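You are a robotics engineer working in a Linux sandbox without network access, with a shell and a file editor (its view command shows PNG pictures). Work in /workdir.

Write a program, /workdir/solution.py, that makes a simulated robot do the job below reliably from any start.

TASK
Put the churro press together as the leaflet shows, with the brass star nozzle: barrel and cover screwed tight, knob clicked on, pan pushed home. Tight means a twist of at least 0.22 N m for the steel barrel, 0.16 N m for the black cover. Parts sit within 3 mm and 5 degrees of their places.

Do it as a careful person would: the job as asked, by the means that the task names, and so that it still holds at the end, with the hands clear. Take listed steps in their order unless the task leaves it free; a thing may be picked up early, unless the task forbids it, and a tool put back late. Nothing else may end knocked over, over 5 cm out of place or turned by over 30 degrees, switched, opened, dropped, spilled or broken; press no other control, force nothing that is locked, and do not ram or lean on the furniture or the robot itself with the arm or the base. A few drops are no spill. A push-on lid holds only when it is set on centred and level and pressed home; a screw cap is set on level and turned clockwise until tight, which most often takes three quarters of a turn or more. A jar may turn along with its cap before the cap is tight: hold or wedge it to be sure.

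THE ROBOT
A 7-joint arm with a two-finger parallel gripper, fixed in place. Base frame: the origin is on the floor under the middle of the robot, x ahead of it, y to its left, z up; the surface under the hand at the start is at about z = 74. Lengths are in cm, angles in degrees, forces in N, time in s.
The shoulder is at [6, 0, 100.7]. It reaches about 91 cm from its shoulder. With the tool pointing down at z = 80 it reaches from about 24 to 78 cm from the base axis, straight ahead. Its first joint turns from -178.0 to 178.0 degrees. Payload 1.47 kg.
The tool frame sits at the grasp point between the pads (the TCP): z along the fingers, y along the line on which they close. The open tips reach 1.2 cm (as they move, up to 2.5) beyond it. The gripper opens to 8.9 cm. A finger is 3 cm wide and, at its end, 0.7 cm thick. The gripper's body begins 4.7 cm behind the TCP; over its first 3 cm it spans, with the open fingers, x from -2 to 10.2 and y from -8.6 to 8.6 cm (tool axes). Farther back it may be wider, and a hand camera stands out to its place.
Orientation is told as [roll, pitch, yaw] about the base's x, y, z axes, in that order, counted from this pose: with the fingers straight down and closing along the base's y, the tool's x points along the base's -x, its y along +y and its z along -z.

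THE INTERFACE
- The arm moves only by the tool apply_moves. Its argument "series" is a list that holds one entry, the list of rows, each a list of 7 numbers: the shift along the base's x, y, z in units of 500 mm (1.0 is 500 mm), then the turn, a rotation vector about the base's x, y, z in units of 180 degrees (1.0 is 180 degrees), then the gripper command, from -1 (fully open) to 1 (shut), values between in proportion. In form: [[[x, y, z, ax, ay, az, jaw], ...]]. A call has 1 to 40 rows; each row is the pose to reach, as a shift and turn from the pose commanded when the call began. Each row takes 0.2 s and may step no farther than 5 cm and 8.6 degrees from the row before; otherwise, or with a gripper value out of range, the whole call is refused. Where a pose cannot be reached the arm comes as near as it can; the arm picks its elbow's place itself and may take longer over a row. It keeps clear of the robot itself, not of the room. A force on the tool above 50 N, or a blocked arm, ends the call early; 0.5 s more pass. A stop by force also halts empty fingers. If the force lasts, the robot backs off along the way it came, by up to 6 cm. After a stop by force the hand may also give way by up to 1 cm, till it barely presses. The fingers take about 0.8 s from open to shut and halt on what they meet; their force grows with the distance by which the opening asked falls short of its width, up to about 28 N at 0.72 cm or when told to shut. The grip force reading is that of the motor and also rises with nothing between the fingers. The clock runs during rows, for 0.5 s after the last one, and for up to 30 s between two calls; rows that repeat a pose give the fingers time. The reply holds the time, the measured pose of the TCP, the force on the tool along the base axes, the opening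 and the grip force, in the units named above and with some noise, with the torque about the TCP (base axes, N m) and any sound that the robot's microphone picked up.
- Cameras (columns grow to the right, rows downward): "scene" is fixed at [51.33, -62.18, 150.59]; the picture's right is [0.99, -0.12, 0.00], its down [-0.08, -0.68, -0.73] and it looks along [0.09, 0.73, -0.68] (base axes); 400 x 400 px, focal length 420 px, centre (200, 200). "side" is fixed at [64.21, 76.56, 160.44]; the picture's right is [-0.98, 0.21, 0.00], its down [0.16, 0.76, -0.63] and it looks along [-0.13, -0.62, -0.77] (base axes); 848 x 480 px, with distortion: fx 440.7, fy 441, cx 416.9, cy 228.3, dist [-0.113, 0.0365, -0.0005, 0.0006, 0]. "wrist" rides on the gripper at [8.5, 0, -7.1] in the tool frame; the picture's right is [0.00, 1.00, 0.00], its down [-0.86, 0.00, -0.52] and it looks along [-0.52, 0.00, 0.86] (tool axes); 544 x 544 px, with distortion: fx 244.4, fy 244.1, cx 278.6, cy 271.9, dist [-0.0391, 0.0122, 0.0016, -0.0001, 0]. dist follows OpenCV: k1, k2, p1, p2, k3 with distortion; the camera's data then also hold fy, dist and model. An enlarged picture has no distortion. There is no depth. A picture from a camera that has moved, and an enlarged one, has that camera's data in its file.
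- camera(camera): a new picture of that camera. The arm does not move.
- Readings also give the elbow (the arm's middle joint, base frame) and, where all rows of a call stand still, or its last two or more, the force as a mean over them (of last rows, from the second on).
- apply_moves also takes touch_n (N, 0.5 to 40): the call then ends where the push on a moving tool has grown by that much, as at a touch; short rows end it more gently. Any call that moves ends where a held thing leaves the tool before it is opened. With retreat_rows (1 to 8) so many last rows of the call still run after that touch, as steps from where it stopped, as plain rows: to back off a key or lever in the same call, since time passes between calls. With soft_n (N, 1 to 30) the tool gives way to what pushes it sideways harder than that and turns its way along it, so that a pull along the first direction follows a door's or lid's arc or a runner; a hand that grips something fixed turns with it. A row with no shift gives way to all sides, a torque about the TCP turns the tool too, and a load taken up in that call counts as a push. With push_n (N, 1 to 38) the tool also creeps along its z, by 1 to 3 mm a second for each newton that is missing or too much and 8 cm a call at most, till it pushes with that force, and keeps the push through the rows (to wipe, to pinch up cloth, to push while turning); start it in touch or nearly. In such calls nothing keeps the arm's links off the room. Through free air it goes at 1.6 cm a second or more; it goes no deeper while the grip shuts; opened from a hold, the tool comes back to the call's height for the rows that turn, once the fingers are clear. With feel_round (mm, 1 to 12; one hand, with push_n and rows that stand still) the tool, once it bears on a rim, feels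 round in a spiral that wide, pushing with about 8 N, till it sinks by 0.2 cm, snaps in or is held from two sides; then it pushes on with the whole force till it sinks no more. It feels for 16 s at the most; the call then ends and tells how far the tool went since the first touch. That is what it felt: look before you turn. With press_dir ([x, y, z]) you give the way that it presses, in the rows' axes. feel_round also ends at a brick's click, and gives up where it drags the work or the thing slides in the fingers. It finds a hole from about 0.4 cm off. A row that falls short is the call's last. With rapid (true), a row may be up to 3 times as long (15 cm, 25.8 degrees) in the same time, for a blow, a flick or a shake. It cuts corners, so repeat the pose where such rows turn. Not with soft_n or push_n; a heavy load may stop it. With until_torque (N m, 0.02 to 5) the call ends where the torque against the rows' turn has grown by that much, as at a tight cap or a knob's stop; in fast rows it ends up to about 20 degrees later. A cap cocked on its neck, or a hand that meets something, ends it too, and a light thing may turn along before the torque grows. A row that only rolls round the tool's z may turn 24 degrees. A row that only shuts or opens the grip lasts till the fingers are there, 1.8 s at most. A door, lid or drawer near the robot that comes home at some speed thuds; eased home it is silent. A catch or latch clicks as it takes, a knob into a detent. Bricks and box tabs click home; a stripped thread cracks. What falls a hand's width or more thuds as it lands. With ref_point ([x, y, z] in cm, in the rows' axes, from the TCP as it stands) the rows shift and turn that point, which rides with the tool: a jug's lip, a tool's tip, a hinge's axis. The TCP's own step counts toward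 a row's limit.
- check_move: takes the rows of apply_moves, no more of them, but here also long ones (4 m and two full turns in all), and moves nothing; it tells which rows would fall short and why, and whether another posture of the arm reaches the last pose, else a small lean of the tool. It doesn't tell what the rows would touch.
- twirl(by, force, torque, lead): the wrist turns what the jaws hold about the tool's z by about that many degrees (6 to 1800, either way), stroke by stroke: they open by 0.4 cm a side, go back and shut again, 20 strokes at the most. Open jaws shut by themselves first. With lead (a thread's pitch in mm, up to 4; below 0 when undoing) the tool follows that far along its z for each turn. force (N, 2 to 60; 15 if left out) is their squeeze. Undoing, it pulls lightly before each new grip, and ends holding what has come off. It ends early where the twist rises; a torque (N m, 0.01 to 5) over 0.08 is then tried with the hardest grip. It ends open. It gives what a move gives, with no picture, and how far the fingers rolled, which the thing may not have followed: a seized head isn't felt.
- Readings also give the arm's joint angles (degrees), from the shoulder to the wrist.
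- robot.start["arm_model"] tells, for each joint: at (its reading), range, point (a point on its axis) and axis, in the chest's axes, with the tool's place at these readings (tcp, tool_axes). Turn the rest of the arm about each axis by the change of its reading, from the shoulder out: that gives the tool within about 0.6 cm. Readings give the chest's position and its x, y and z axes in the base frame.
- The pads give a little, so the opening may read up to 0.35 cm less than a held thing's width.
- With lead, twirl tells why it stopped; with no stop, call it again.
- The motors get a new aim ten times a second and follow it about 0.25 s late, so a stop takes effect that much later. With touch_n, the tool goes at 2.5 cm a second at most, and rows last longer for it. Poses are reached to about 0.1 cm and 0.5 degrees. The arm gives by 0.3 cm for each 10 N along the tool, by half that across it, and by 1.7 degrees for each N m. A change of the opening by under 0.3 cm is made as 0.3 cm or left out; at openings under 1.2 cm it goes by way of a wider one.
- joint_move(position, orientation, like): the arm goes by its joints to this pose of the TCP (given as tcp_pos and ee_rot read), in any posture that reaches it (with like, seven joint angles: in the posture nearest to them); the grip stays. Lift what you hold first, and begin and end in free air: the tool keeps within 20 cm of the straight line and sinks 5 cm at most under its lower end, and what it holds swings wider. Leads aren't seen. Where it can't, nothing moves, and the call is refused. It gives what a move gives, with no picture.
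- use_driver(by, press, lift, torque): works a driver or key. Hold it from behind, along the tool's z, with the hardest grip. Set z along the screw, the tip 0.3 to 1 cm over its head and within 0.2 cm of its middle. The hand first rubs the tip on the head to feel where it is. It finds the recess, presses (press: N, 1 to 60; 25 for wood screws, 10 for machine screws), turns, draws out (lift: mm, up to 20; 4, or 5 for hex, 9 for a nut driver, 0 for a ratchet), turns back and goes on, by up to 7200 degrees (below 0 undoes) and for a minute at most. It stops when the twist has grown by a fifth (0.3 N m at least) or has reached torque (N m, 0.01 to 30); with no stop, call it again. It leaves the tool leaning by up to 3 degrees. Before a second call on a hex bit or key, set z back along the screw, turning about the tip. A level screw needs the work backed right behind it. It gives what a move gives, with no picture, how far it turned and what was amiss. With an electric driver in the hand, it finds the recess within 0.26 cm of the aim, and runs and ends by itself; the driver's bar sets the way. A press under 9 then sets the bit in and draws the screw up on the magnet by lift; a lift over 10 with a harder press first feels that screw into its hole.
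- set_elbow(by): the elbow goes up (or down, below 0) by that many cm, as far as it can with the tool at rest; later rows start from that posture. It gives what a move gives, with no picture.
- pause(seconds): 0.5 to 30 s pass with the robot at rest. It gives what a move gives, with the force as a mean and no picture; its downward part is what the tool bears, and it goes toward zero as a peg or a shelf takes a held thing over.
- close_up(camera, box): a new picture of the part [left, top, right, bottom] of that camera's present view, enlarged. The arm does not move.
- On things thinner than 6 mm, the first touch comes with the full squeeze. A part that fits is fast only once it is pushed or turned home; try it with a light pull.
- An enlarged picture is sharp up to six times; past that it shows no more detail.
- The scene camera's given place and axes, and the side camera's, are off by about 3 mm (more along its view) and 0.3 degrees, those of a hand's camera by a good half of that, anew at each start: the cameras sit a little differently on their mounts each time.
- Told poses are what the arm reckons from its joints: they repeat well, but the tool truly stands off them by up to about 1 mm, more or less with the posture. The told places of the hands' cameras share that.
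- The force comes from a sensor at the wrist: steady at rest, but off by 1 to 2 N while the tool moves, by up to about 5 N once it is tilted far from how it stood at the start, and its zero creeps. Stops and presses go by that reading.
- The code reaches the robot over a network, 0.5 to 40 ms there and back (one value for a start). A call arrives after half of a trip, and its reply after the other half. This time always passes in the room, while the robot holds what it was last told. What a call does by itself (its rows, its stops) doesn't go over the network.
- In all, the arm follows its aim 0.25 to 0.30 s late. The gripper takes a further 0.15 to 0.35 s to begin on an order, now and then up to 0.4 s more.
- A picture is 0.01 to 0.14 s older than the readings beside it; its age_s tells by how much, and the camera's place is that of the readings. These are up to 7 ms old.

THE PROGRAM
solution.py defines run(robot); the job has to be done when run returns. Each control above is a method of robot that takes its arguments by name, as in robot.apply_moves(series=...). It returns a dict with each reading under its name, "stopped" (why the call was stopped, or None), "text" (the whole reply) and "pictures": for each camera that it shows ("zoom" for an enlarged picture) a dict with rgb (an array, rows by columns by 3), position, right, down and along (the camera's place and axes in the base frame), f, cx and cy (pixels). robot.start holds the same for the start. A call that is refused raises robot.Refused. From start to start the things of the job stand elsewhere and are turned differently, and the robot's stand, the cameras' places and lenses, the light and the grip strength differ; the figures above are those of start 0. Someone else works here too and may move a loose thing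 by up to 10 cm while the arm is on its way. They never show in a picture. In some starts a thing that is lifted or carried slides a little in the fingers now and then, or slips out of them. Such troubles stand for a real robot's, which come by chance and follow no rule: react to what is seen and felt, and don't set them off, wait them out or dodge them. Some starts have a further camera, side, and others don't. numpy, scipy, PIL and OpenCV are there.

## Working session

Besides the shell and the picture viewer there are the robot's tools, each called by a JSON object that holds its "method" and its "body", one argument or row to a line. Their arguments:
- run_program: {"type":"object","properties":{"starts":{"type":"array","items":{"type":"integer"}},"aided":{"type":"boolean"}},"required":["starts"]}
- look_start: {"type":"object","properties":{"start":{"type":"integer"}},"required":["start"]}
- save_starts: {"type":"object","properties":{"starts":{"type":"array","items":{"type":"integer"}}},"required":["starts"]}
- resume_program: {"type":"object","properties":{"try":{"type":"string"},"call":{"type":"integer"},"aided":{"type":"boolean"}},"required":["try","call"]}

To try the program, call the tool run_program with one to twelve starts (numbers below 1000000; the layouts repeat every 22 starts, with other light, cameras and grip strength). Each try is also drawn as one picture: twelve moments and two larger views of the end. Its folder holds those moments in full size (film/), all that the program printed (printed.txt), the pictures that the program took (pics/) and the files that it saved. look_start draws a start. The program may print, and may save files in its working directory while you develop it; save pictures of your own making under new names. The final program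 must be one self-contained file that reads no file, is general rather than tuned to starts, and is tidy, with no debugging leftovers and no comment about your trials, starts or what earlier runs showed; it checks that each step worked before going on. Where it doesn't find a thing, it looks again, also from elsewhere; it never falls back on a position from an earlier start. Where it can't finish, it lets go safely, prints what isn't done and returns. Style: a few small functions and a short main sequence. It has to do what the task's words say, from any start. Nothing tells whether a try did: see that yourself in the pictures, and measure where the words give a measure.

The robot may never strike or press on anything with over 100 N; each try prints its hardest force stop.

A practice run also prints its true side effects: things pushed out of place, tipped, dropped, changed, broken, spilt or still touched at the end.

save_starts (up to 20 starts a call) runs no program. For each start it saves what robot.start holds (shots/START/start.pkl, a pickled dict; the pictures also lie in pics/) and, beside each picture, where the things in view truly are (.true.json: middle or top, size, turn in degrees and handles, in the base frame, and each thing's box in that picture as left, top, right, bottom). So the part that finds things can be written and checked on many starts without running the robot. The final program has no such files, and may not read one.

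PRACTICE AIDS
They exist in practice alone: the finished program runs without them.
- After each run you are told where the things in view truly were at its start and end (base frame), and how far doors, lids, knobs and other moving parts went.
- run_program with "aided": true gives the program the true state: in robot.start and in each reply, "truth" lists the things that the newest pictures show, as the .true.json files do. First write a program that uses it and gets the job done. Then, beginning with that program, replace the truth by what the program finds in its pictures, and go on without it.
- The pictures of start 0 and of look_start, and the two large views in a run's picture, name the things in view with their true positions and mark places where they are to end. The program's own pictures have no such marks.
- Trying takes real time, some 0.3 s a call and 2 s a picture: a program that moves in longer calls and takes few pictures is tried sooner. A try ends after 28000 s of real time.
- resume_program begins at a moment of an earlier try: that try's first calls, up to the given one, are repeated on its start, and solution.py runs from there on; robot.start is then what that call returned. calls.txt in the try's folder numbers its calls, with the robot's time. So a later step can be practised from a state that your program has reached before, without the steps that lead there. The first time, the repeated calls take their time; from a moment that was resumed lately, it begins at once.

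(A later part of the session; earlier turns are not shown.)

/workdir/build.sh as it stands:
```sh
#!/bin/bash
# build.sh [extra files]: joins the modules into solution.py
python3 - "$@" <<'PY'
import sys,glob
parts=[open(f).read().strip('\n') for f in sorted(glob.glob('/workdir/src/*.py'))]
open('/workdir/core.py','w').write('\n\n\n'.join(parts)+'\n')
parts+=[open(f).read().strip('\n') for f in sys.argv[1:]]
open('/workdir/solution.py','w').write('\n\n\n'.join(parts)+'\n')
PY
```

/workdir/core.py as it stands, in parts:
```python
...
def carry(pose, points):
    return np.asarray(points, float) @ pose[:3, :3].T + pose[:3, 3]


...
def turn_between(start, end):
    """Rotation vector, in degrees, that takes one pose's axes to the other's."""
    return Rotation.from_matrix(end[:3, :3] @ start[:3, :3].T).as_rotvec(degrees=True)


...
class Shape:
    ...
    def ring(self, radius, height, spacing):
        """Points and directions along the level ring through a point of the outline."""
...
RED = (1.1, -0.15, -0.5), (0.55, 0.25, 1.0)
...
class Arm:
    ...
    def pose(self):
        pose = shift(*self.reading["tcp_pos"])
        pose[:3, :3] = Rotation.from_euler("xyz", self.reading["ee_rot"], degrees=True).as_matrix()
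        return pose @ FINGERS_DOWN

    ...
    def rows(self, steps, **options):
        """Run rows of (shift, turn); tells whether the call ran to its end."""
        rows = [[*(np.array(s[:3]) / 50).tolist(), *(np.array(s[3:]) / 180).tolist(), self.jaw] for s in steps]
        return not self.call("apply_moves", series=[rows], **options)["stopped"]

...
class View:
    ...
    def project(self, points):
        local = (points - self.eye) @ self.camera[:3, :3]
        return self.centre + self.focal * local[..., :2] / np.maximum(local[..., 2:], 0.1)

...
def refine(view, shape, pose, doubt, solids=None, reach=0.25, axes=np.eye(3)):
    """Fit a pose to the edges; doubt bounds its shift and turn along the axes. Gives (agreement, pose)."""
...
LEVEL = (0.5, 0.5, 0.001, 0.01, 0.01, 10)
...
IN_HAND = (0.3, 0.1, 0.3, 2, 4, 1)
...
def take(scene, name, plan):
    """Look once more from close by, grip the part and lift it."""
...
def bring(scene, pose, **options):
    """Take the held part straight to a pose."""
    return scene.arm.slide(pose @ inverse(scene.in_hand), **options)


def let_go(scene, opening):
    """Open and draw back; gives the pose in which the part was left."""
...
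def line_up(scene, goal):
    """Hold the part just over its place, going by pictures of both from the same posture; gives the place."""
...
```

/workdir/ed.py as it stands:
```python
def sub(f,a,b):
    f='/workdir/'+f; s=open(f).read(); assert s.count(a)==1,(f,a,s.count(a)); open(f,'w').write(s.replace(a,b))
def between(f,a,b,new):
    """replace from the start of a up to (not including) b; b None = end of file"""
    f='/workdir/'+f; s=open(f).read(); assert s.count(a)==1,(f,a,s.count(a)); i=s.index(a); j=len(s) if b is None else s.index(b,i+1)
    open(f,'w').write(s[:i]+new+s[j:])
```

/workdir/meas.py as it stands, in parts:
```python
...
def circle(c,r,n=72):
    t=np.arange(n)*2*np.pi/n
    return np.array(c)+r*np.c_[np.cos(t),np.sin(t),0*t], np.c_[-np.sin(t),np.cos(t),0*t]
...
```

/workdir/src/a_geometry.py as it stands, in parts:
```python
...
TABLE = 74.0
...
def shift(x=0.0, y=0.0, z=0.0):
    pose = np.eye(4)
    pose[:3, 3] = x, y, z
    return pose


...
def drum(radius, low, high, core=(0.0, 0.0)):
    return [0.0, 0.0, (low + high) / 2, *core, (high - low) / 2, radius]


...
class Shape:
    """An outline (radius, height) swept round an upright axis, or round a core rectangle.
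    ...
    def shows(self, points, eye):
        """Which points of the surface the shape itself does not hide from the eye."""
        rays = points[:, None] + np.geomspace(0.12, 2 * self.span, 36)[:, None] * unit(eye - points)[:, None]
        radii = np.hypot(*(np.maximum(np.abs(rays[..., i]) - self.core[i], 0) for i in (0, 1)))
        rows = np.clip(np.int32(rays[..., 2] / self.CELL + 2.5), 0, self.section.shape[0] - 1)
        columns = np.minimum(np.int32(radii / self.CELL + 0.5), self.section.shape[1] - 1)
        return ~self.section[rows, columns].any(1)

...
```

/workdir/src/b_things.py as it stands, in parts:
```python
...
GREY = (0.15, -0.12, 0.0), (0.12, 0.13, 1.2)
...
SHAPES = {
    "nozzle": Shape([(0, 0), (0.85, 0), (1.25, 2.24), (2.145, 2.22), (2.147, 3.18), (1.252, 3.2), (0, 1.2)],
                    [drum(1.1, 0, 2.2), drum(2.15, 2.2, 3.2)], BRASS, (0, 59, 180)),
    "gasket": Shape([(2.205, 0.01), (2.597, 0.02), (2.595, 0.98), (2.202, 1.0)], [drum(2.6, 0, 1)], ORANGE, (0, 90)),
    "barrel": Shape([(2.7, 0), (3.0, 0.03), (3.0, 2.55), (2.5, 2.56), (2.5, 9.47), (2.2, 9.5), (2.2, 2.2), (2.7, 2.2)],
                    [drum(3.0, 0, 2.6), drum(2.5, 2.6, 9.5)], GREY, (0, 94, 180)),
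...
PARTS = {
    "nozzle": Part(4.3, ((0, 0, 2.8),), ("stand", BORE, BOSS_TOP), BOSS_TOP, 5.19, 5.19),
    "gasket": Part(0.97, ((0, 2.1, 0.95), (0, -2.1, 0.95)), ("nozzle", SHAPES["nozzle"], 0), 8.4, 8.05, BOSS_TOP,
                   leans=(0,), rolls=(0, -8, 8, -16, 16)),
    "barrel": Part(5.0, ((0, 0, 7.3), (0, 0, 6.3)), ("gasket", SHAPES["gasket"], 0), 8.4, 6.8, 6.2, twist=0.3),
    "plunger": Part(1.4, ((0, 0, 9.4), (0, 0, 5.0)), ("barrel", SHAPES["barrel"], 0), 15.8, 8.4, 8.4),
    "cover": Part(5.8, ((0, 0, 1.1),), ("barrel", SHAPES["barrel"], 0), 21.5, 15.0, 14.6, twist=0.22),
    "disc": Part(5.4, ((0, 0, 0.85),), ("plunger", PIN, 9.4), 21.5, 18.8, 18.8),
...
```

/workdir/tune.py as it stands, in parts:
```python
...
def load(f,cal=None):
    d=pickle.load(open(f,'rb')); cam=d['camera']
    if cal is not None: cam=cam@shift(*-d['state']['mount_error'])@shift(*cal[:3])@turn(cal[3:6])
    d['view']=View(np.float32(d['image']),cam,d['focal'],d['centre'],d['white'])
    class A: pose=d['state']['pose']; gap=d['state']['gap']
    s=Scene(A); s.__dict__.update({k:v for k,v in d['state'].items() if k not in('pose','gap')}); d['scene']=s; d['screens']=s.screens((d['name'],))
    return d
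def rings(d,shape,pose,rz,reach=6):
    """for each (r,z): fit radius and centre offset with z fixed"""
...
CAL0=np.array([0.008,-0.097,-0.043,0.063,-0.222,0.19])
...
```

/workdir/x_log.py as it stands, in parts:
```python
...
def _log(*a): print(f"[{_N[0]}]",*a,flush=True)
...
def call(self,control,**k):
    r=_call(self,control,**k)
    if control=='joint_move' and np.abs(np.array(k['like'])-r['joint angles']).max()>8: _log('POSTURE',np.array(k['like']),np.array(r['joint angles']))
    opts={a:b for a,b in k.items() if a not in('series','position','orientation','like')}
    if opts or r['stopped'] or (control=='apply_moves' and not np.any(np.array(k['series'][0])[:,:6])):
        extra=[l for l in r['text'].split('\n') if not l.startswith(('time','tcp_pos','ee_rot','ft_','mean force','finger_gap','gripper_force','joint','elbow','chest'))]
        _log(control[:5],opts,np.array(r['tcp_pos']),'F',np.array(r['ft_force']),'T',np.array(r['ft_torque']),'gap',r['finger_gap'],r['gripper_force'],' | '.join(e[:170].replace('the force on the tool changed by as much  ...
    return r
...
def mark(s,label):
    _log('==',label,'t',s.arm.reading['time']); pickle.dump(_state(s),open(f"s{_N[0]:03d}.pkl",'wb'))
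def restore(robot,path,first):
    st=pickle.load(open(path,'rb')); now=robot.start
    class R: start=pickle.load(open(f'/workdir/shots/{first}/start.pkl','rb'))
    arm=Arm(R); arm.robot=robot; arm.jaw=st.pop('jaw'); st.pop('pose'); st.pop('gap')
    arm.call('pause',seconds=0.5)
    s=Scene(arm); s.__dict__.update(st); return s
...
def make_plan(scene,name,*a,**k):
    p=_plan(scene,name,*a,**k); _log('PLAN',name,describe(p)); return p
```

```bash
cd /workdir && python3 - <<'E'
from ed import *
sub('src/a_geometry.py','np.geomspace(0.12, 2 * self.span, 36)[:, None]','np.linspace(0.35, (2 * self.span) ** 0.5, 56)[:, None] ** 2')
sub('src/b_things.py','[(2.7, 0), (3.0, 0.03), (3.0, 2.55), (2.5, 2.56), (2.5, 9.47), (2.2, 9.5), (2.2, 2.2), (2.7, 2.2)]','[(2.7, 0), (2.97, 0.03), (2.95, 2.55), (2.5, 2.56), (2.5, 9.47), (2.15, 9.5), (2.15, 2.2), (2.7, 2.2)]')
sub('src/b_things.py','PIN = ','MOUTH = Shape([(2.15, 0), (2.151, 0), (2.15, 0.001)], [drum(2.3, 0, 0.001)], GREY)\nPIN = ')
sub('src/b_things.py','("gasket", SHAPES["gasket"], 0), 8.4, 6.8, 6.2','("gasket", SHAPES["gasket"], 0), 8.4, 6.9, 6.35')
sub('src/b_things.py','((0, 0, 9.4), (0, 0, 5.0)), ("barrel", SHAPES["barrel"], 0), 15.8','((0, 0, 9.4), (0, 0, 5.0)), ("barrel", MOUTH, 9.5), 15.85')
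sub('src/b_things.py','((0, 0, 1.1),), ("barrel", SHAPES["barrel"], 0)','((0, 0, 1.1),), ("barrel", MOUTH, 9.5)')
E
cat > x2.py <<'E'
def run(robot):
    sc=restore(robot,'/workdir/runs/021_start0/s006.pkl',0); arm=sc.arm
    sc.fitted['barrel']=shift(66.06,9.93,80.35)
    _log({n:p[:3,3] for n,p in sc.loose.items()},{n:p[:3,3] for n,p in sc.fitted.items()},sc.stand[:3,3],sc.mount_error)
    name='plunger'
    p=make_plan(sc,name); take(sc,name,p); goal=line_up(sc,p.goal)
    mark(sc,'lined up')
    bring(sc,shift(z=PARTS[name].entry-PARTS[name].seat-1)@goal,pace=0.15,touch_n=4)
    _log('foot',(arm.pose@sc.in_hand)[:3,3]-[0,0,TABLE])
    mark(sc,'plunger in')
E
./build.sh x_log.py x2.py
```

```text
(no output)
```

{"method": "resume_program", "body": {
  "try": "runs/021_start0",
  "call": 128
}}

```text
start 0: the program ran to its end; ended at 325 s after 19 calls; force stops 0; side effects: ch plunger is still touched; picture: runs/022_start0/film.png
truly, at the start (base frame, cm): brass star nozzle middle [55.3, 50.2, 75.6], turned 137.0 degrees; orange gasket middle [76.7, 12.5, 74.5], turned 154.0 degrees; white plunger middle [59.1, -27.2, 80.5], turned -50.0 degrees; wooden palm disc middle [55.0, 19.8, 74.7], turned 4.0 degrees; steel drip pan middle [55.4, -7.2, 74.9], turned -111.0 degrees; steel barrel middle [70.1, 24.2, 76.8], turned -139.0 degrees; black cover middle [68.2, -5.4, 74.8], turned -55.0 degrees; red knob middle [48.1, 19.0, 75.1], turned -101.0 degrees; plain steel nozzle middle [58.0, 28.2, 76.0], turned -90.0 degrees; nozzle block middle [58.0, 32.0, 75.3], turned -90.0 degrees
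truly, at the end (base frame, cm): brass star nozzle middle [66.0, 10.0, 80.8], turned 107.0 degrees; orange gasket middle [66.1, 10.0, 81.9], turned 151.0 degrees; white plunger middle [66.0, 9.9, 95.3], turned -5.0 degrees; wooden palm disc middle [55.0, 19.8, 74.7], turned 4.0 degrees; steel drip pan middle [55.4, -7.2, 74.9], turned -111.0 degrees; steel barrel middle [66.0, 10.0, 85.1], turned 121.0 degrees; black cover middle [68.2, -5.4, 74.8], turned -55.0 degrees; red knob middle [48.1, 19.0, 75.1], turned -101.0 degrees; plain steel nozzle middle [58.0, 28.2, 76.0], turned -90.0 degrees; leaflet middle [94.1, 1.9, 87.3], turned -83.0 degrees; nozzle block middle [58.0, 32.0, 75.3], turned -90.0 degrees
[1] pause {'seconds': 0.5} [66.08  9.95 94.34] F [0.  0.5 0.2] T [-0.07  0.   -0.01] gap 6.59 0.0 
[1] {'pan': array([55.31, -7.53, 74.  ]), 'knob': array([48.09, 18.7 , 74.  ]), 'cover': array([68.07, -5.58, 74.  ]), 'plunger': array([ 59.12, -27.48,  74.  ]), 'disc': array([55.03, 19.5 , 74.  ]), 'nozzle block': array([57.83, 31.71, 74.  ])} {'nozzle': array([66.05,  9.94, 79.19]), 'gasket': array([66.05,  9.94, 81.39]), 'barrel': array([66.06,  9.93, 80.35])} [66.06  9.93 74.  ] [ 0.01 -0.1  -0.04]
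[1] PLAN plunger cost 0.8 final True from [ 59.12 -27.48  74.  ] tilt 0 pick[lean 10 cam -30] put[lean 10 cam 15] goal [66.06  9.93 82.4 ] tcp [-0.18  0.   10.41] open 3.0
[2] apply {} [66.08  9.95 94.35] F [-0.4  0.4  0.2] T [-0.05 -0.04  0.  ] gap 3.0 0.0 
[6]   measure plunger  0.89 at [ 59.09 -27.34  74.  ] d [-0.03  0.13  0.  ] turn [-0.    0.    0.18]
[8] apply {'touch_n': 5} [ 58.85 -27.3   84.94] F [ 0.1 -0.3 -0.1] T [0.04 0.03 0.01] gap 3.0 0.1 
[9] apply {'touch_n': 5} [ 58.87 -27.19  84.44] F [ 0.4 -0.1 -0.3] T [0.02 0.07 0.  ] gap 3.0 0.1 
[10] apply {} [ 58.87 -27.19  84.42] F [ 0.3 -0.1  0. ] T [0.04 0.04 0.  ] gap 1.4 28.0 
[14]   measure plunger held 0.85 at [62.13  8.94 92.02] d [-0.08  0.1  -0.1 ] turn [0.36 0.34 0.02]
[15]   measure barrel  1.00 at [66.07  9.84 89.85] d [ 0.01 -0.09  0.  ] turn [-0.    0.   -0.28]
[18] == lined up t 322.6
[19] apply {'touch_n': 4} [65.86  9.92 99.12] F [-0.1  0.8 -0.9] T [-0.11 -0.01 -0.01] gap 1.4 28.4 
[19] foot [65.99  9.86 14.78]
[19] == plunger in t 325.2
```

```bash
cd /workdir && tail -3 runs/022_start0/calls.txt; cat > x2.py <<'E'
def run(robot):
    sc=restore(robot,'/workdir/runs/022_start0/s019.pkl',0); arm=sc.arm
    name='plunger'
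    foot=arm.pose@sc.in_hand
    for dz in (2,2,1.5,1.5):
        foot=shift(z=-dz)@foot
        ok=bring(sc,foot,pace=0.3,touch_n=6)
        _log('foot',(arm.pose@sc.in_hand)[:3,3]-[0,0,TABLE])
        if not ok: break
    sc.fitted[name]=let_go(sc,3.0)
    mark(sc,'plunger on')
    name='cover'
    p=make_plan(sc,name); take(sc,name,p); goal=line_up(sc,p.goal)
    mark(sc,'lined up')
    bring(sc,shift(z=-1)@goal,pace=0.2,touch_n=4)
    _log('foot',(arm.pose@sc.in_hand)[:3,3]-[0,0,TABLE])
    mark(sc,'cover in')
E
./build.sh x_log.py x2.py
```

```text
145 321.6 s apply_moves
146 322.6 s apply_moves
147 325.2 s apply_moves
```

{"method": "resume_program", "body": {
  "try": "runs/022_start0",
  "call": 147
}}

```text
start 0: the program ran to its end; ended at 364 s after 25 calls; force stops 0; side effects: ch cover is still touched; picture: runs/023_start0/film.png
truly, at the start (base frame, cm): brass star nozzle middle [55.3, 50.2, 75.6], turned 137.0 degrees; orange gasket middle [76.7, 12.5, 74.5], turned 154.0 degrees; white plunger middle [59.1, -27.2, 80.5], turned -50.0 degrees; wooden palm disc middle [55.0, 19.8, 74.7], turned 4.0 degrees; steel drip pan middle [55.4, -7.2, 74.9], turned -111.0 degrees; steel barrel middle [70.1, 24.2, 76.8], turned -139.0 degrees; black cover middle [68.2, -5.4, 74.8], turned -55.0 degrees; red knob middle [48.1, 19.0, 75.1], turned -101.0 degrees; plain steel nozzle middle [58.0, 28.2, 76.0], turned -90.0 degrees; nozzle block middle [58.0, 32.0, 75.3], turned -90.0 degrees
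truly, at the end (base frame, cm): white plunger middle [66.1, 10.0, 88.9], turned -5.0 degrees; wooden palm disc middle [55.0, 19.8, 74.7], turned 4.0 degrees; steel drip pan middle [55.4, -7.2, 74.9], turned -111.0 degrees; steel barrel middle [66.0, 10.0, 85.1], turned 121.0 degrees; black cover middle [66.0, 10.0, 90.2], turned -39.0 degrees; red knob middle [48.1, 19.0, 75.1], turned -101.0 degrees; plain steel nozzle middle [58.0, 28.2, 76.0], turned -90.0 degrees; nozzle block middle [58.0, 32.0, 75.3], turned -90.0 degrees; leaflet middle [94.1, 1.9, 87.3], turned -83.0 degrees
[1] pause {'seconds': 0.5} [65.87  9.9  99.13] F [ 0.1  0.7 -0.8] T [-0.1   0.03 -0.01] gap 1.4 28.0 
[2] apply {'touch_n': 6} [65.82  9.92 97.19] F [-0.3  0.7 -1.4] T [-0.1  -0.04 -0.02] gap 1.4 28.0 
[2] foot [65.95  9.86 12.85]
[3] apply {'touch_n': 6} [65.85  9.91 95.09] F [ 0.3  0.2 -1.2] T [-0.03  0.04  0.  ] gap 1.4 27.9 
[3] foot [65.98  9.85 10.75]
[4] apply {'touch_n': 6} [65.83  9.89 93.61] F [-0.1  0.7 -1.3] T [ 0.    0.03 -0.01] gap 1.4 27.8 
[4] foot [66.05  9.83  9.28]
[5] apply {'touch_n': 6} [65.94  9.9  92.81] F [-0.3  0.3  0.4] T [ 0.02 -0.06  0.  ] gap 1.4 28.0 stopped in row 6: TOUCH
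[5] foot [66.06  9.85  8.47]
[6] apply {} [65.94  9.9  92.81] F [-0.2 -0.2  0.1] T [ 0.02 -0.02  0.  ] gap 3.0 0.0 
[7] == plunger on t 337.3
[7] PLAN cover cost 2.0 final True from [68.07 -5.58 74.  ] tilt 0 pick[lean 0 cam 0] put[lean 0 cam 15] goal [66.06  9.93 89.  ] tcp [ 0.   -0.    2.55] open 7.4
[8] apply {} [64.82  9.62 99.71] F [-0.3  0.3 -0.3] T [-0.04 -0.05 -0.01] gap 7.4 0.0 
[12]   measure cover  0.96 at [68.22 -5.55 74.  ] d [0.15 0.03 0.  ] turn [-0.    0.   -0.17]
[14] apply {'touch_n': 5} [68.22 -5.55 77.09] F [ 0.1  0.6 -0.2] T [-0.09  0.02  0.  ] gap 7.4 0.2 
[15] apply {'touch_n': 5} [68.23 -5.59 76.57] F [-0.3  0.5  0.2] T [-0.07 -0.03  0.  ] gap 7.4 0.1 
[16] apply {} [68.22 -5.58 76.58] F [-0.6  0.6  0.2] T [-0.07 -0.05  0.01] gap 5.75 27.6 
[20]   measure cover held 0.98 at [62.19  8.81 97.57] d [-0.02  0.11 -0.04] turn [-0.12 -0.22 -0.  ]
[21]   measure barrel  1.00 at [66.1   9.9  89.85] d [ 0.04 -0.03  0.  ] turn [-0.    0.   -0.24]
[24] == lined up t 356.4
[25] apply {'touch_n': 4} [66.06 10.02 91.97] F [0.  0.3 0.6] T [-0.06 -0.01  0.01] gap 5.75 27.8 stopped in row 34: TOUCH
[25] foot [66.08  9.91 15.43]
[25] == cover in t 363.6
```

```bash
cd /workdir && tail -1 runs/023_start0/calls.txt; cat > x2.py <<'E'
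def run(robot):
    sc=restore(robot,'/workdir/runs/023_start0/s025.pkl',0); arm=sc.arm
    name='cover'
    arm.rows([np.zeros(6)]*3,push_n=6,feel_round=3,press_dir=[0,0,-1])
    _log('foot',(arm.pose@sc.in_hand)[:3,3]-[0,0,TABLE])
    for k in range(4):
        r=arm.call('twirl',by=720,torque=0.22,lead=2.0)
        _log('foot',(arm.pose@sc.in_hand)[:3,3]-[0,0,TABLE])
        if 'rose' in r['text'] or r['stopped']: break
    sc.fitted[name]=let_go(sc,7.4)
    mark(sc,'cover on')
    name='disc'
    p=make_plan(sc,name); take(sc,name,p); goal=line_up(sc,p.goal)
    mark(sc,'lined up')
    bring(sc,shift(z=-1)@goal,pace=0.2,touch_n=4)
    _log('foot',(arm.pose@sc.in_hand)[:3,3]-[0,0,TABLE])
    mark(sc,'disc in')
E
./build.sh x_log.py x2.py
```

```text
172 363.6 s apply_moves
```

{"method": "resume_program", "body": {
  "try": "runs/023_start0",
  "call": 172
}}

```text
start 0: the program ran to its end; ended at 481 s after 25 calls; force stops 0; side effects: ch pad is still touched; picture: runs/024_start0/film.png
truly, at the start (base frame, cm): brass star nozzle middle [55.3, 50.2, 75.6], turned 137.0 degrees; orange gasket middle [76.7, 12.5, 74.5], turned 154.0 degrees; white plunger middle [59.1, -27.2, 80.5], turned -50.0 degrees; wooden palm disc middle [55.0, 19.8, 74.7], turned 4.0 degrees; steel drip pan middle [55.4, -7.2, 74.9], turned -111.0 degrees; steel barrel middle [70.1, 24.2, 76.8], turned -139.0 degrees; black cover middle [68.2, -5.4, 74.8], turned -55.0 degrees; red knob middle [48.1, 19.0, 75.1], turned -101.0 degrees; plain steel nozzle middle [58.0, 28.2, 76.0], turned -90.0 degrees; nozzle block middle [58.0, 32.0, 75.3], turned -90.0 degrees
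truly, at the end (base frame, cm): white plunger middle [66.1, 10.0, 88.9], turned -5.0 degrees; wooden palm disc middle [66.1, 10.0, 93.6], turned -71.0 degrees; steel drip pan middle [55.4, -7.2, 74.9], turned -111.0 degrees; steel barrel middle [66.0, 10.0, 85.1], turned 121.0 degrees; black cover middle [66.0, 10.0, 89.6], turned -31.0 degrees; red knob middle [48.1, 19.0, 75.1], turned -101.0 degrees; plain steel nozzle middle [58.0, 28.2, 76.0], turned -90.0 degrees; nozzle block middle [58.0, 32.0, 75.3], turned -90.0 degrees; leaflet middle [94.1, 1.9, 87.3], turned -83.0 degrees
[1] pause {'seconds': 0.5} [66.08 10.01 91.96] F [0.1 0.3 0.3] T [-0.06 -0.01  0.01] gap 5.75 27.8 
[2] apply {'push_n': 6, 'feel_round': 3, 'press_dir': [0, 0, -1]} [66.05 10.   91.96] F [0.2 0.4 0.1] T [-0.02  0.01  0.  ] gap 5.75 27.9 the tool went since the first touch: [-0.03, -0.01, 0.0] | stopped in row 3: it sank and bears again, or is held from two sides; the commanded pose is now the measured one
[2] foot [66.11  9.91 15.42]
[3] twirl {'by': 720, 'torque': 0.22, 'lead': 2.0} [66.08 10.04 91.59] F [0.3 0.4 0. ] T [-0.05  0.06 -0.01] gap 7.21 0.0 fingers rolled: 720.0 | strokes: 6
[3] foot [66.13  9.94 15.05]
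[4] twirl {'by': 720, 'torque': 0.22, 'lead': 2.0} [66.04  9.99 91.4 ] F [0.6 0.1 0.1] T [-0.02  0.09  0.  ] gap 7.16 0.0 fingers rolled: 298.0 | strokes: 4 | stopped: the twist at the wrist rose to the torque asked for
[4] foot [65.99 10.06 14.86]
[5] apply {} [66.04  9.99 91.4 ] F [0.3 0.1 0.2] T [-0.01  0.06  0.  ] gap 7.48 0.0 
[6] == cover on t 453.2
[6] PLAN disc cost 1.9 final True from [55.03 19.5  74.  ] tilt 0 pick[lean 0 cam 90] put[lean 0 cam 15] goal [66.06  9.93 92.8 ] tcp [ 0.   -0.    2.38] open 7.0
[7] apply {} [65.93  9.93 94.31] F [ 0.5  0.2 -0.3] T [-0.02  0.09 -0.01] gap 6.97 0.0 
[12]   measure disc  0.97 at [55.04 19.76 74.  ] d [0.01 0.25 0.  ] turn [-0.   -0.   -0.13]
[14] apply {'touch_n': 5} [55.04 19.77 76.86] F [0.2 0.2 0.1] T [-0.03  0.05  0.  ] gap 6.97 0.0 
[15] apply {'touch_n': 5} [55.03 19.81 76.39] F [ 0.1  0.3 -0.3] T [-0.05  0.03  0.  ] gap 6.97 0.1 
[16] apply {} [55.06 19.77 76.38] F [ 0.1  0.3 -0.4] T [-0.02  0.    0.  ] gap 5.4 27.6 
[20]   measure disc held 0.97 at [62.23  8.67 97.61] d [-0.02  0.09 -0.1 ] turn [-0.21 -0.32  0.  ]
[21]   measure plunger  0.91 at [66.11  9.88 91.87] d [ 0.    0.06 -0.  ] turn [-0.    0.    4.72]
[24] == lined up t 476.4
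[25] apply {'touch_n': 4} [66.15  9.98 95.26] F [0.4 0.5 0.4] T [-0.08  0.09  0.  ] gap 5.4 27.4 stopped in row 18: TOUCH
[25] foot [66.16  9.89 18.98]
[25] == disc in t 480.6
```

```bash
cd /workdir && tail -1 runs/024_start0/calls.txt; cat > x2.py <<'E'
def run(robot):
    sc=restore(robot,'/workdir/runs/024_start0/s025.pkl',0); arm=sc.arm
    name='disc'
    for f in (5,15):
        arm.rows([np.zeros(6)]*6,push_n=f,press_dir=[0,0,-1])
        _log('foot',(arm.pose@sc.in_hand)[:3,3]-[0,0,TABLE])
    sc.fitted[name]=let_go(sc,7.0)
    mark(sc,'disc on')
    name='knob'
    p=make_plan(sc,name); take(sc,name,p); goal=line_up(sc,p.goal)
    mark(sc,'lined up')
    bring(sc,shift(z=-1)@goal,pace=0.2,touch_n=4)
    _log('foot',(arm.pose@sc.in_hand)[:3,3]-[0,0,TABLE])
    mark(sc,'knob in')
E
./build.sh x_log.py x2.py
```

```text
197 480.6 s apply_moves
```

{"method": "resume_program", "body": {
  "try": "runs/024_start0",
  "call": 197
}}

```text
start 0: the program ran to its end; ended at 511 s after 25 calls; force stops 0; side effects: ch knob is still touched; picture: runs/025_start0/film.png
truly, at the start (base frame, cm): brass star nozzle middle [55.3, 50.2, 75.6], turned 137.0 degrees; orange gasket middle [76.7, 12.5, 74.5], turned 154.0 degrees; white plunger middle [59.1, -27.2, 80.5], turned -50.0 degrees; wooden palm disc middle [55.0, 19.8, 74.7], turned 4.0 degrees; steel drip pan middle [55.4, -7.2, 74.9], turned -111.0 degrees; steel barrel middle [70.1, 24.2, 76.8], turned -139.0 degrees; black cover middle [68.2, -5.4, 74.8], turned -55.0 degrees; red knob middle [48.1, 19.0, 75.1], turned -101.0 degrees; plain steel nozzle middle [58.0, 28.2, 76.0], turned -90.0 degrees; nozzle block middle [58.0, 32.0, 75.3], turned -90.0 degrees
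truly, at the end (base frame, cm): white plunger middle [66.1, 10.0, 88.9], turned -5.0 degrees; wooden palm disc middle [66.1, 10.0, 93.6], turned -71.0 degrees; steel drip pan middle [55.4, -7.2, 74.9], turned -111.0 degrees; steel barrel middle [66.0, 10.0, 85.1], turned 121.0 degrees; black cover middle [66.0, 10.0, 89.6], turned -31.0 degrees; red knob middle [65.9, 9.9, 96.6], turned -100.0 degrees; plain steel nozzle middle [58.0, 28.2, 76.0], turned -90.0 degrees; leaflet middle [94.1, 1.9, 87.3], turned -83.0 degrees; nozzle block middle [58.0, 32.0, 75.3], turned -90.0 degrees
[1] pause {'seconds': 0.5} [66.18  9.96 95.26] F [0.5 0.4 0.1] T [-0.07  0.07  0.  ] gap 5.4 27.7 
[2] apply {'push_n': 5, 'press_dir': [0, 0, -1]} [66.23  9.98 95.27] F [-1.1  0.3  4.9] T [-0.11  0.14 -0.01] gap 5.4 27.7 
[2] foot [66.23  9.9  18.99]
[3] apply {'push_n': 15, 'press_dir': [0, 0, -1]} [66.23 10.03 95.24] F [-5.1 -0.5 15.4] T [-0.14  0.1  -0.02] gap 5.4 27.9 
[3] foot [66.25  9.95 18.96]
[4] apply {} [66.3   9.98 95.26] F [-0.2  0.4 -0.1] T [-0.06 -0.01  0.  ] gap 6.97 0.1 
[5] == disc on t 488.4
[5] PLAN knob cost 1.9 final True from [48.09 18.7  74.  ] tilt 0 pick[lean 0 cam 15] put[lean 0 cam 15] goal [66.06  9.93 94.2 ] tcp [ 0.   -0.    2.93] open 3.8
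[6] apply {} [66.1   9.97 97.15] F [0.3 0.3 0. ] T [-0.05  0.05 -0.01] gap 3.81 0.0 
[11]   measure knob  0.86 at [48.16 18.92 74.  ] d [ 0.07  0.22 -0.  ] turn [-0.   -0.    0.01]
[13] apply {'touch_n': 5} [48.19 18.95 77.33] F [0.4 0.1 0.4] T [-0.01  0.07 -0.01] gap 3.75 0.1 
[14] apply {'touch_n': 5} [48.14 18.86 77.  ] F [0.4 0.1 0.1] T [-0.02  0.08 -0.01] gap 3.81 0.1 
[15] apply {} [48.14 18.86 76.99] F [ 0.4  0.  -0.3] T [ 0.    0.07 -0.01] gap 2.19 27.6 
[20]   measure knob held 0.93 at [62.43  8.8  97.8 ] d [ 0.15  0.13 -0.31] turn [ 1.06  2.16 -0.  ]
[21]   measure plunger  0.96 at [66.15  9.9  91.87] d [ 0.04  0.07 -0.  ] turn [-0.   -0.    1.51]
[24] == lined up t 510.1
[25] apply {'touch_n': 4} [66.02  9.96 98.51] F [ 0.3 -0.2  0.4] T [ 0.02  0.07 -0.01] gap 2.19 28.4 stopped in row 3: TOUCH
[25] foot [66.19  9.83 21.82]
[25] == knob in t 511.3
```

```bash
cd /workdir && ./build.sh && cat > tn2.py <<'E'
from tune import *
import sys
for f,z in (('025_start0/m011',74),('025_start0/m020',None),('024_start0/m012',74),('024_start0/m020',None),('023_start0/m012',74),('023_start0/m020',None),('022_start0/m006',74),('022_start0/m014',None)):
    d=load(f'runs/{f}.pkl',CAL0); sh=SHAPES[d['name']]; pose=d['guess'].copy()
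    if z: pose=shift(*d['fit'][:2,3],z)
    pose=refine(d['view'],sh,pose,LEVEL,d['screens'],0.3)[1]
    print(f,d['name'],pose[:3,3],pose[:3,3]-d['guess'][:3,3])
    for l in rings(d,sh,pose,[c for c in sh.outline if c[0]>0]): print('    ',l)
E
python3 tn2.py; python3 mont.py a 3 500 runs/025_start0/m011_knob.jpg runs/025_start0/m020_knob.jpg runs/025_start0/m021_plunger.jpg runs/024_start0/m020_disc.jpg runs/024_start0/m021_plunger.jpg runs/022_start0/m014_plunger.jpg; cat mont.py
```

```text
025_start0/m011 knob [48.162 18.991 74.   ] [0.072 0.287 0.   ]
     (1.060,0.02)->r 1.062 off -0.000,-0.000 vis 0.5 clear 1.0
     (1.090,1.30)->r 1.098 off -0.000,-0.000 vis 0.6 clear 0.9
     (1.063,1.50)->r 1.123 off -0.032,-0.007 vis 0.7 clear 0.9
     (0.982,1.69)->r 0.985 off +0.003,-0.002 vis 1.0 clear 0.8
     (0.852,1.86)->r 0.854 off +0.018,+0.006 vis 1.0 clear 0.7
     (0.680,2.00)->r 0.685 off -0.007,-0.025 vis 1.0 clear 0.7
     (0.473,2.11)->r 0.470 off +0.013,-0.010 vis 1.0 clear 0.6
     (0.243,2.18)->r 0.253 off -0.006,+0.012 vis 1.0 clear 0.6
025_start0/m020 knob [62.189  8.795 97.489] [-0.033 -0.067  0.   ]
     (1.060,0.02)->r 1.107 off -0.054,-0.000 vis 0.5 clear 1.0
     (1.090,1.30)->r 1.101 off +0.000,+0.000 vis 0.5 clear 0.9
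     (1.063,1.50)->r 1.085 off -0.000,+0.000 vis 0.6 clear 0.8
     (0.982,1.69)->r 0.976 off -0.002,-0.006 vis 0.8 clear 0.8
     (0.852,1.86)->r 0.845 off -0.008,+0.004 vis 1.0 clear 0.8
     (0.680,2.00)->r 0.683 off -0.002,+0.020 vis 1.0 clear 0.8
     (0.473,2.11)->r 0.471 off -0.023,-0.003 vis 1.0 clear 0.8
     (0.243,2.18)->r 0.243 off -0.004,+0.015 vis 1.0 clear 0.7
024_start0/m012 disc [54.977 19.77  74.   ] [-0.053  0.267  0.001]
     (0.450,0.00)->r 0.518 off +0.000,+0.000 vis 0.1 clear 1.0
     (2.685,0.05)->r 2.688 off +0.000,-0.000 vis 0.4 clear 1.0
     (2.685,1.35)->r 2.700 off -0.002,-0.012 vis 1.0 clear 1.0
     (0.450,1.40)->r 0.451 off -0.003,-0.023 vis 1.0 clear 1.0
024_start0/m020 disc [62.176  8.702 97.509] [-0.053 -0.062  0.   ]
     (0.450,0.00)->r 0.450 off +0.000,+0.000 vis 0.0 clear 0.0
     (2.685,0.05)->r 2.687 off -0.000,+0.001 vis 0.4 clear 1.0
     (2.685,1.35)->r 2.724 off -0.041,+0.013 vis 1.0 clear 1.0
     (0.450,1.40)->r 0.456 off -0.050,+0.015 vis 1.0 clear 1.0
023_start0/m012 cover [68.243 -5.49  74.   ] [0.168 0.089 0.001]
     (2.550,0.00)->r 2.550 off +0.000,+0.000 vis 0.0 clear 0.0
     (2.880,0.05)->r 2.881 off -0.000,-0.000 vis 0.4 clear 1.0
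     (2.880,1.67)->r 2.885 off +0.001,+0.004 vis 1.0 clear 1.0
     (0.755,1.70)->r 0.758 off -0.028,+0.005 vis 1.0 clear 1.0
     (0.755,1.10)->r 0.778 off -0.000,+0.000 vis 0.5 clear 1.0
     (2.550,1.10)->r 2.550 off +0.000,+0.000 vis 0.0 clear 0.0
023_start0/m020 cover [62.158  8.873 97.529] [-0.023 -0.05   0.   ]
     (2.550,0.00)->r 2.550 off +0.000,+0.000 vis 0.0 clear 0.0
     (2.880,0.05)->r 2.880 off -0.000,-0.000 vis 0.4 clear 1.0
     (2.880,1.67)->r 2.899 off -0.010,-0.015 vis 1.0 clear 1.0
     (0.755,1.70)->r 0.773 off -0.036,-0.016 vis 1.0 clear 1.0
     (0.755,1.10)->r 0.803 off -0.000,-0.001 vis 0.4 clear 1.0
     (2.550,1.10)->r 2.550 off +0.000,+0.000 vis 0.0 clear 0.0
022_start0/m006 plunger [ 59.148 -27.295  74.   ] [ 0.029  0.181 -0.   ]
     (2.090,0.03)->r 2.091 off +0.000,+0.000 vis 0.4 clear 1.0
     (2.090,1.25)->r 2.116 off -0.027,+0.020 vis 0.9 clear 1.0
     (0.700,1.26)->r 0.696 off +0.000,+0.000 vis 0.5 clear 0.8
     (0.700,10.35)->r 0.702 off -0.018,+0.012 vis 0.8 clear 1.0
     (0.400,10.45)->r 0.391 off -0.000,+0.014 vis 0.6 clear 0.9
     (0.400,13.03)->r 0.400 off +0.007,-0.004 vis 1.0 clear 1.0
022_start0/m014 plunger [62.104  8.976 91.931] [-0.063 -0.038  0.   ]
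     (2.090,0.03)->r 2.105 off +0.000,+0.001 vis 0.4 clear 1.0
     (2.090,1.25)->r 2.128 off -0.042,+0.029 vis 0.9 clear 1.0
     (0.700,1.26)->r 0.703 off +0.000,+0.000 vis 0.5 clear 0.9
     (0.700,10.35)->r 0.722 off -0.020,+0.020 vis 0.8 clear 1.0
     (0.400,10.45)->r 0.372 off -0.000,-0.000 vis 0.6 clear 1.0
     (0.400,13.03)->r 0.401 off -0.059,-0.072 vis 1.0 clear 1.0
import sys, cv2, numpy as np
# usage: mont.py out cols size [rot] files...
out,cols,size=sys.argv[1],int(sys.argv[2]),int(sys.argv[3]); fs=sys.argv[4:]
rot=fs[0]=='rot'
if rot: fs=fs[1:]
ims=[]
for f in fs:
    im=cv2.imread(f)
    if im is None: continue
    if rot: im=im[::-1,::-1]
    s=size/max(im.shape[:2]); im=cv2.resize(im,None,fx=s,fy=s,interpolation=cv2.INTER_AREA if s<1 else cv2.INTER_CUBIC)
    c=np.zeros((size,size,3),np.uint8); c[:im.shape[0],:im.shape[1]]=im[:size,:size]
    cv2.putText(c,f.split('/')[-1][:-4],(3,12),0,0.42,(0,255,255),1); ims.append(c)
while len(ims)%cols: ims.append(np.zeros_like(ims[0]))
cv2.imwrite(out,np.vstack([np.hstack(ims[i:i+cols]) for i in range(0,len(ims),cols)]))Traceback (most recent call last):
  File "/workdir/mont.py", line 15, in <module>
    cv2.imwrite(out,np.vstack([np.hstack(ims[i:i+cols]) for i in range(0,len(ims),cols)]))
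    ~~~~~~~~~~~^^^^^^^^^^^^^^^^^^^^^^^^^^^^^^^^^^^^^^^^^^^^^^^^^^^^^^^^^^^^^^^^^^^^^^^^^^^
cv2.error: OpenCV(4.12.0) /io/opencv/modules/imgcodecs/src/loadsave.cpp:1051: error: (-2:Unspecified error) could not find a writer for the specified extension in function 'imwrite_'
```

```bash
cd /workdir && python3 mont.py v/a.png 3 500 runs/025_start0/m011_knob.jpg runs/025_start0/m020_knob.jpg runs/025_start0/m021_plunger.jpg runs/024_start0/m020_disc.jpg runs/024_start0/m021_plunger.jpg runs/022_start0/m014_plunger.jpg
```

```text
(no output)
```

View /workdir/v/a.png

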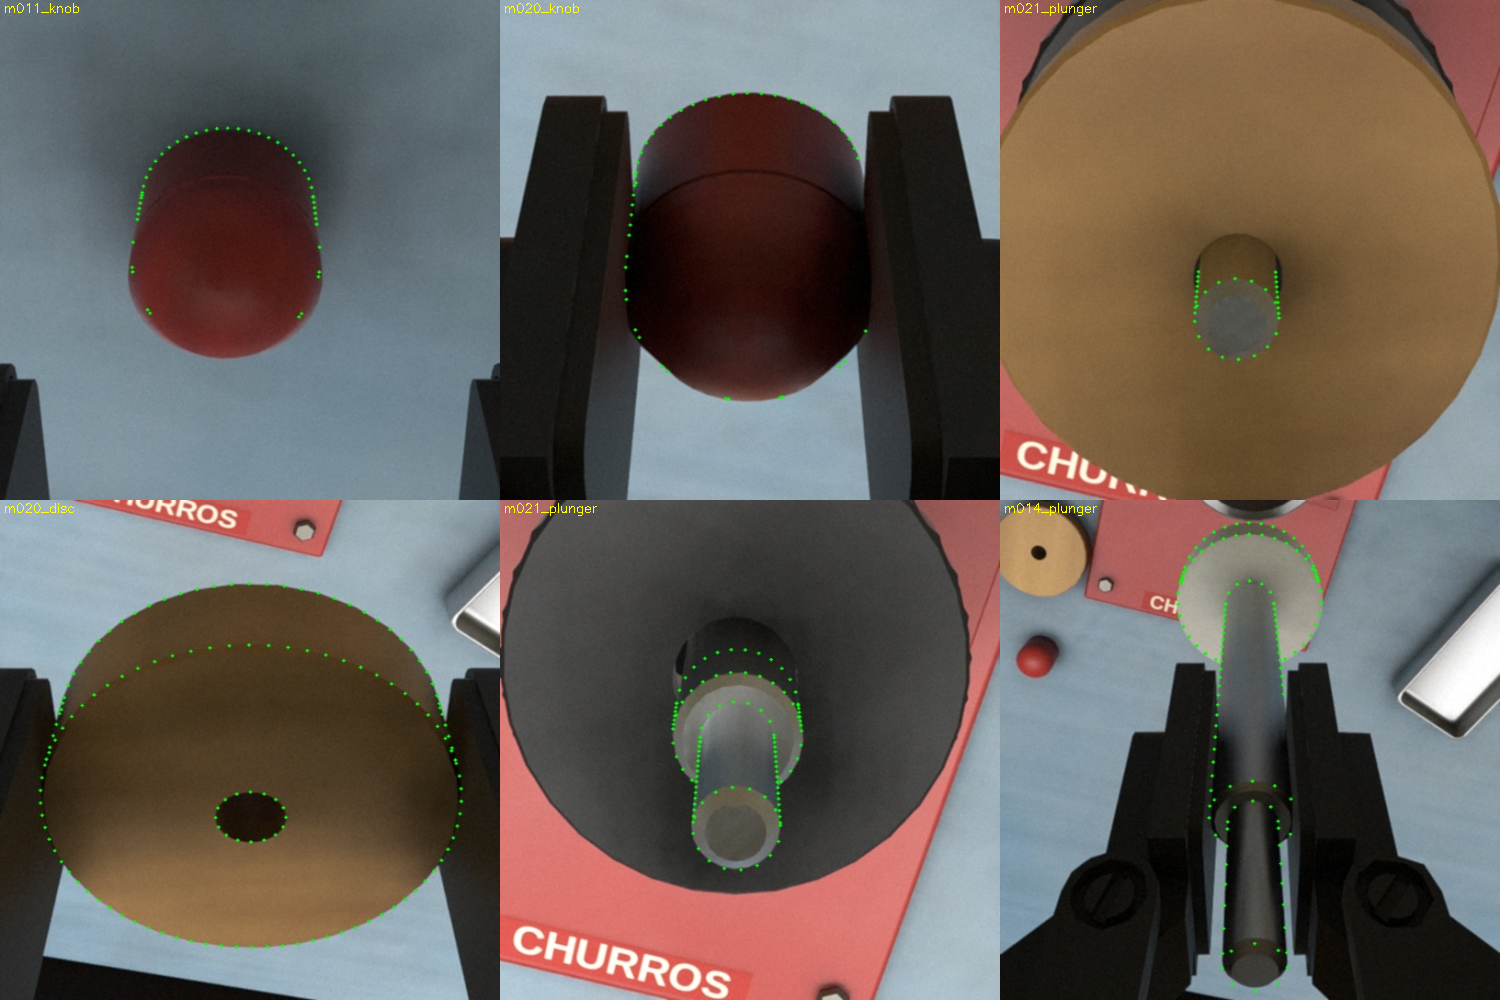

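```bash
cd /workdir && cat > tn3.py <<'E'
from tune import *
ds=[load('runs/025_start0/m011.pkl',CAL0),load('runs/025_start0/m020.pkl',CAL0)]
def mk(r,zc,rr,h,top):
    dome=[(rr*np.cos(a),top-h+h*np.sin(a)) for a in np.linspace(0,np.pi/2,30)[:-1]]
    dome=[p for p in dome if p[1]>zc+0.005]
    return Shape([(0,0),(r,0.02),(r,zc),(dome[0][0]-0.002,zc+0.001),*dome[1:],(0,top)],[drum(1.1,0,2.2)],RED,(0,90))
res=[]
for r in (1.09,1.1):
  for zc in (1.3,1.35,1.4,1.45,1.5):
    for rr,h,top in ((1.1,1.1,2.2),(1.08,.9,2.2),(1.08,.8,2.2),(1.06,.8,2.2),(1.06,.7,2.2),(1.08,.7,2.2),(1.1,0.9,2.2),(1.05,1.05,2.2)):
        sh=mk(r,zc,rr,h,top); o=[]
        for d,doubt in zip(ds,(LEVEL,IN_HAND)):
            pose=d['guess'].copy(); ax=d['axes']
            if doubt is LEVEL: pose=shift(*d['fit'][:2,3],74)
            a,p=refine(d['view'],sh,pose,doubt,d['screens'],0.15,ax)
            o.append((a,ax.T@(carry(p,sh.middle)-carry(pose,sh.middle)),ax.T@turn_between(pose,p)))
        res.append((o[0][0]+o[1][0],r,zc,rr,h,o[0][0],o[1][0],o[1][1],o[1][2]))
for x in sorted(res,key=lambda x:-x[0])[:14]: print(*[np.round(v,2) for v in x])
E
python3 tn3.py
```

```text
1.78 1.09 1.3 1.08 0.7 0.84 0.94 [ 0.    0.05 -0.05] [-0.16 -4.55 -0.  ]
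1.74 1.1 1.3 1.08 0.7 0.81 0.93 [-0.01  0.06 -0.04] [ 0.14 -5.64  0.  ]
1.72 1.09 1.35 1.08 0.7 0.81 0.91 [ 0.    0.06 -0.04] [-0.24 -5.88 -0.  ]
1.67 1.09 1.3 1.08 0.8 0.78 0.9 [ 0.04  0.05 -0.11] [-0.11 -5.11 -0.  ]
1.67 1.09 1.35 1.1 0.9 0.78 0.89 [-0.02  0.05 -0.02] [-0.47 -5.32 -0.  ]
1.66 1.09 1.3 1.08 0.9 0.8 0.86 [ 0.07  0.05 -0.14] [-0.17 -5.09 -0.  ]
1.66 1.09 1.3 1.1 1.1 0.78 0.88 [ 0.07  0.05 -0.15] [-0.11 -5.26 -0.  ]
1.66 1.09 1.4 1.08 0.8 0.79 0.87 [ 0.06  0.05 -0.09] [-0.16 -7.26 -0.  ]
1.65 1.1 1.3 1.08 0.8 0.79 0.86 [ 0.04  0.06 -0.12] [-0.42 -4.97 -0.  ]
1.64 1.1 1.3 1.08 0.9 0.79 0.85 [ 0.12  0.05 -0.24] [-0.21 -5.37 -0.  ]
1.64 1.1 1.35 1.1 0.9 0.78 0.86 [ 0.12  0.06 -0.21] [-0.55 -6.77 -0.01]
1.64 1.09 1.35 1.08 0.8 0.79 0.84 [ 0.06  0.05 -0.12] [-0.02 -6.45  0.  ]
1.64 1.09 1.4 1.1 0.9 0.79 0.84 [ 0.01  0.05 -0.03] [-0.22 -6.84 -0.  ]
1.63 1.1 1.35 1.08 0.8 0.77 0.86 [ 0.07  0.06 -0.14] [-0.42 -6.25 -0.  ]
```

```bash
cd /workdir && cat > tn4.py <<'E'
from tune import *
ims=[]
for f in ('m011','m020'):
    d=load(f'runs/025_start0/{f}.pkl',CAL0); v=d['view']
    im=np.uint8(np.clip((v.image/255)**0.5*330,0,255))[:,:,::-1].copy()
    pose=d['guess'].copy()
    if f=='m011': pose=shift(48.162,18.991,74)
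    else: pose=shift(-0.02,-0.05,0)@pose
    s=800/im.shape[0]; im=cv2.resize(im,None,fx=s,fy=s,interpolation=cv2.INTER_CUBIC)
    sh=SHAPES['knob']
    for (r,z),col in (((1.1,0),(0,255,0)),((1.1,1.3),(255,255,0)),((1.1,1.6),(255,0,0)),((0.01,2.2),(255,255,255))):
        for u in v.project(carry(pose,sh.ring(r,z,0.15)[0])): cv2.circle(im,tuple(np.int32(((u+.5)*s-.5)*16)),20,col,-1,cv2.LINE_AA,4)
    ims.append(im)
cv2.imwrite('v/a.png',np.hstack(ims))
E
python3 tn4.py
```

```text
(no output)
```

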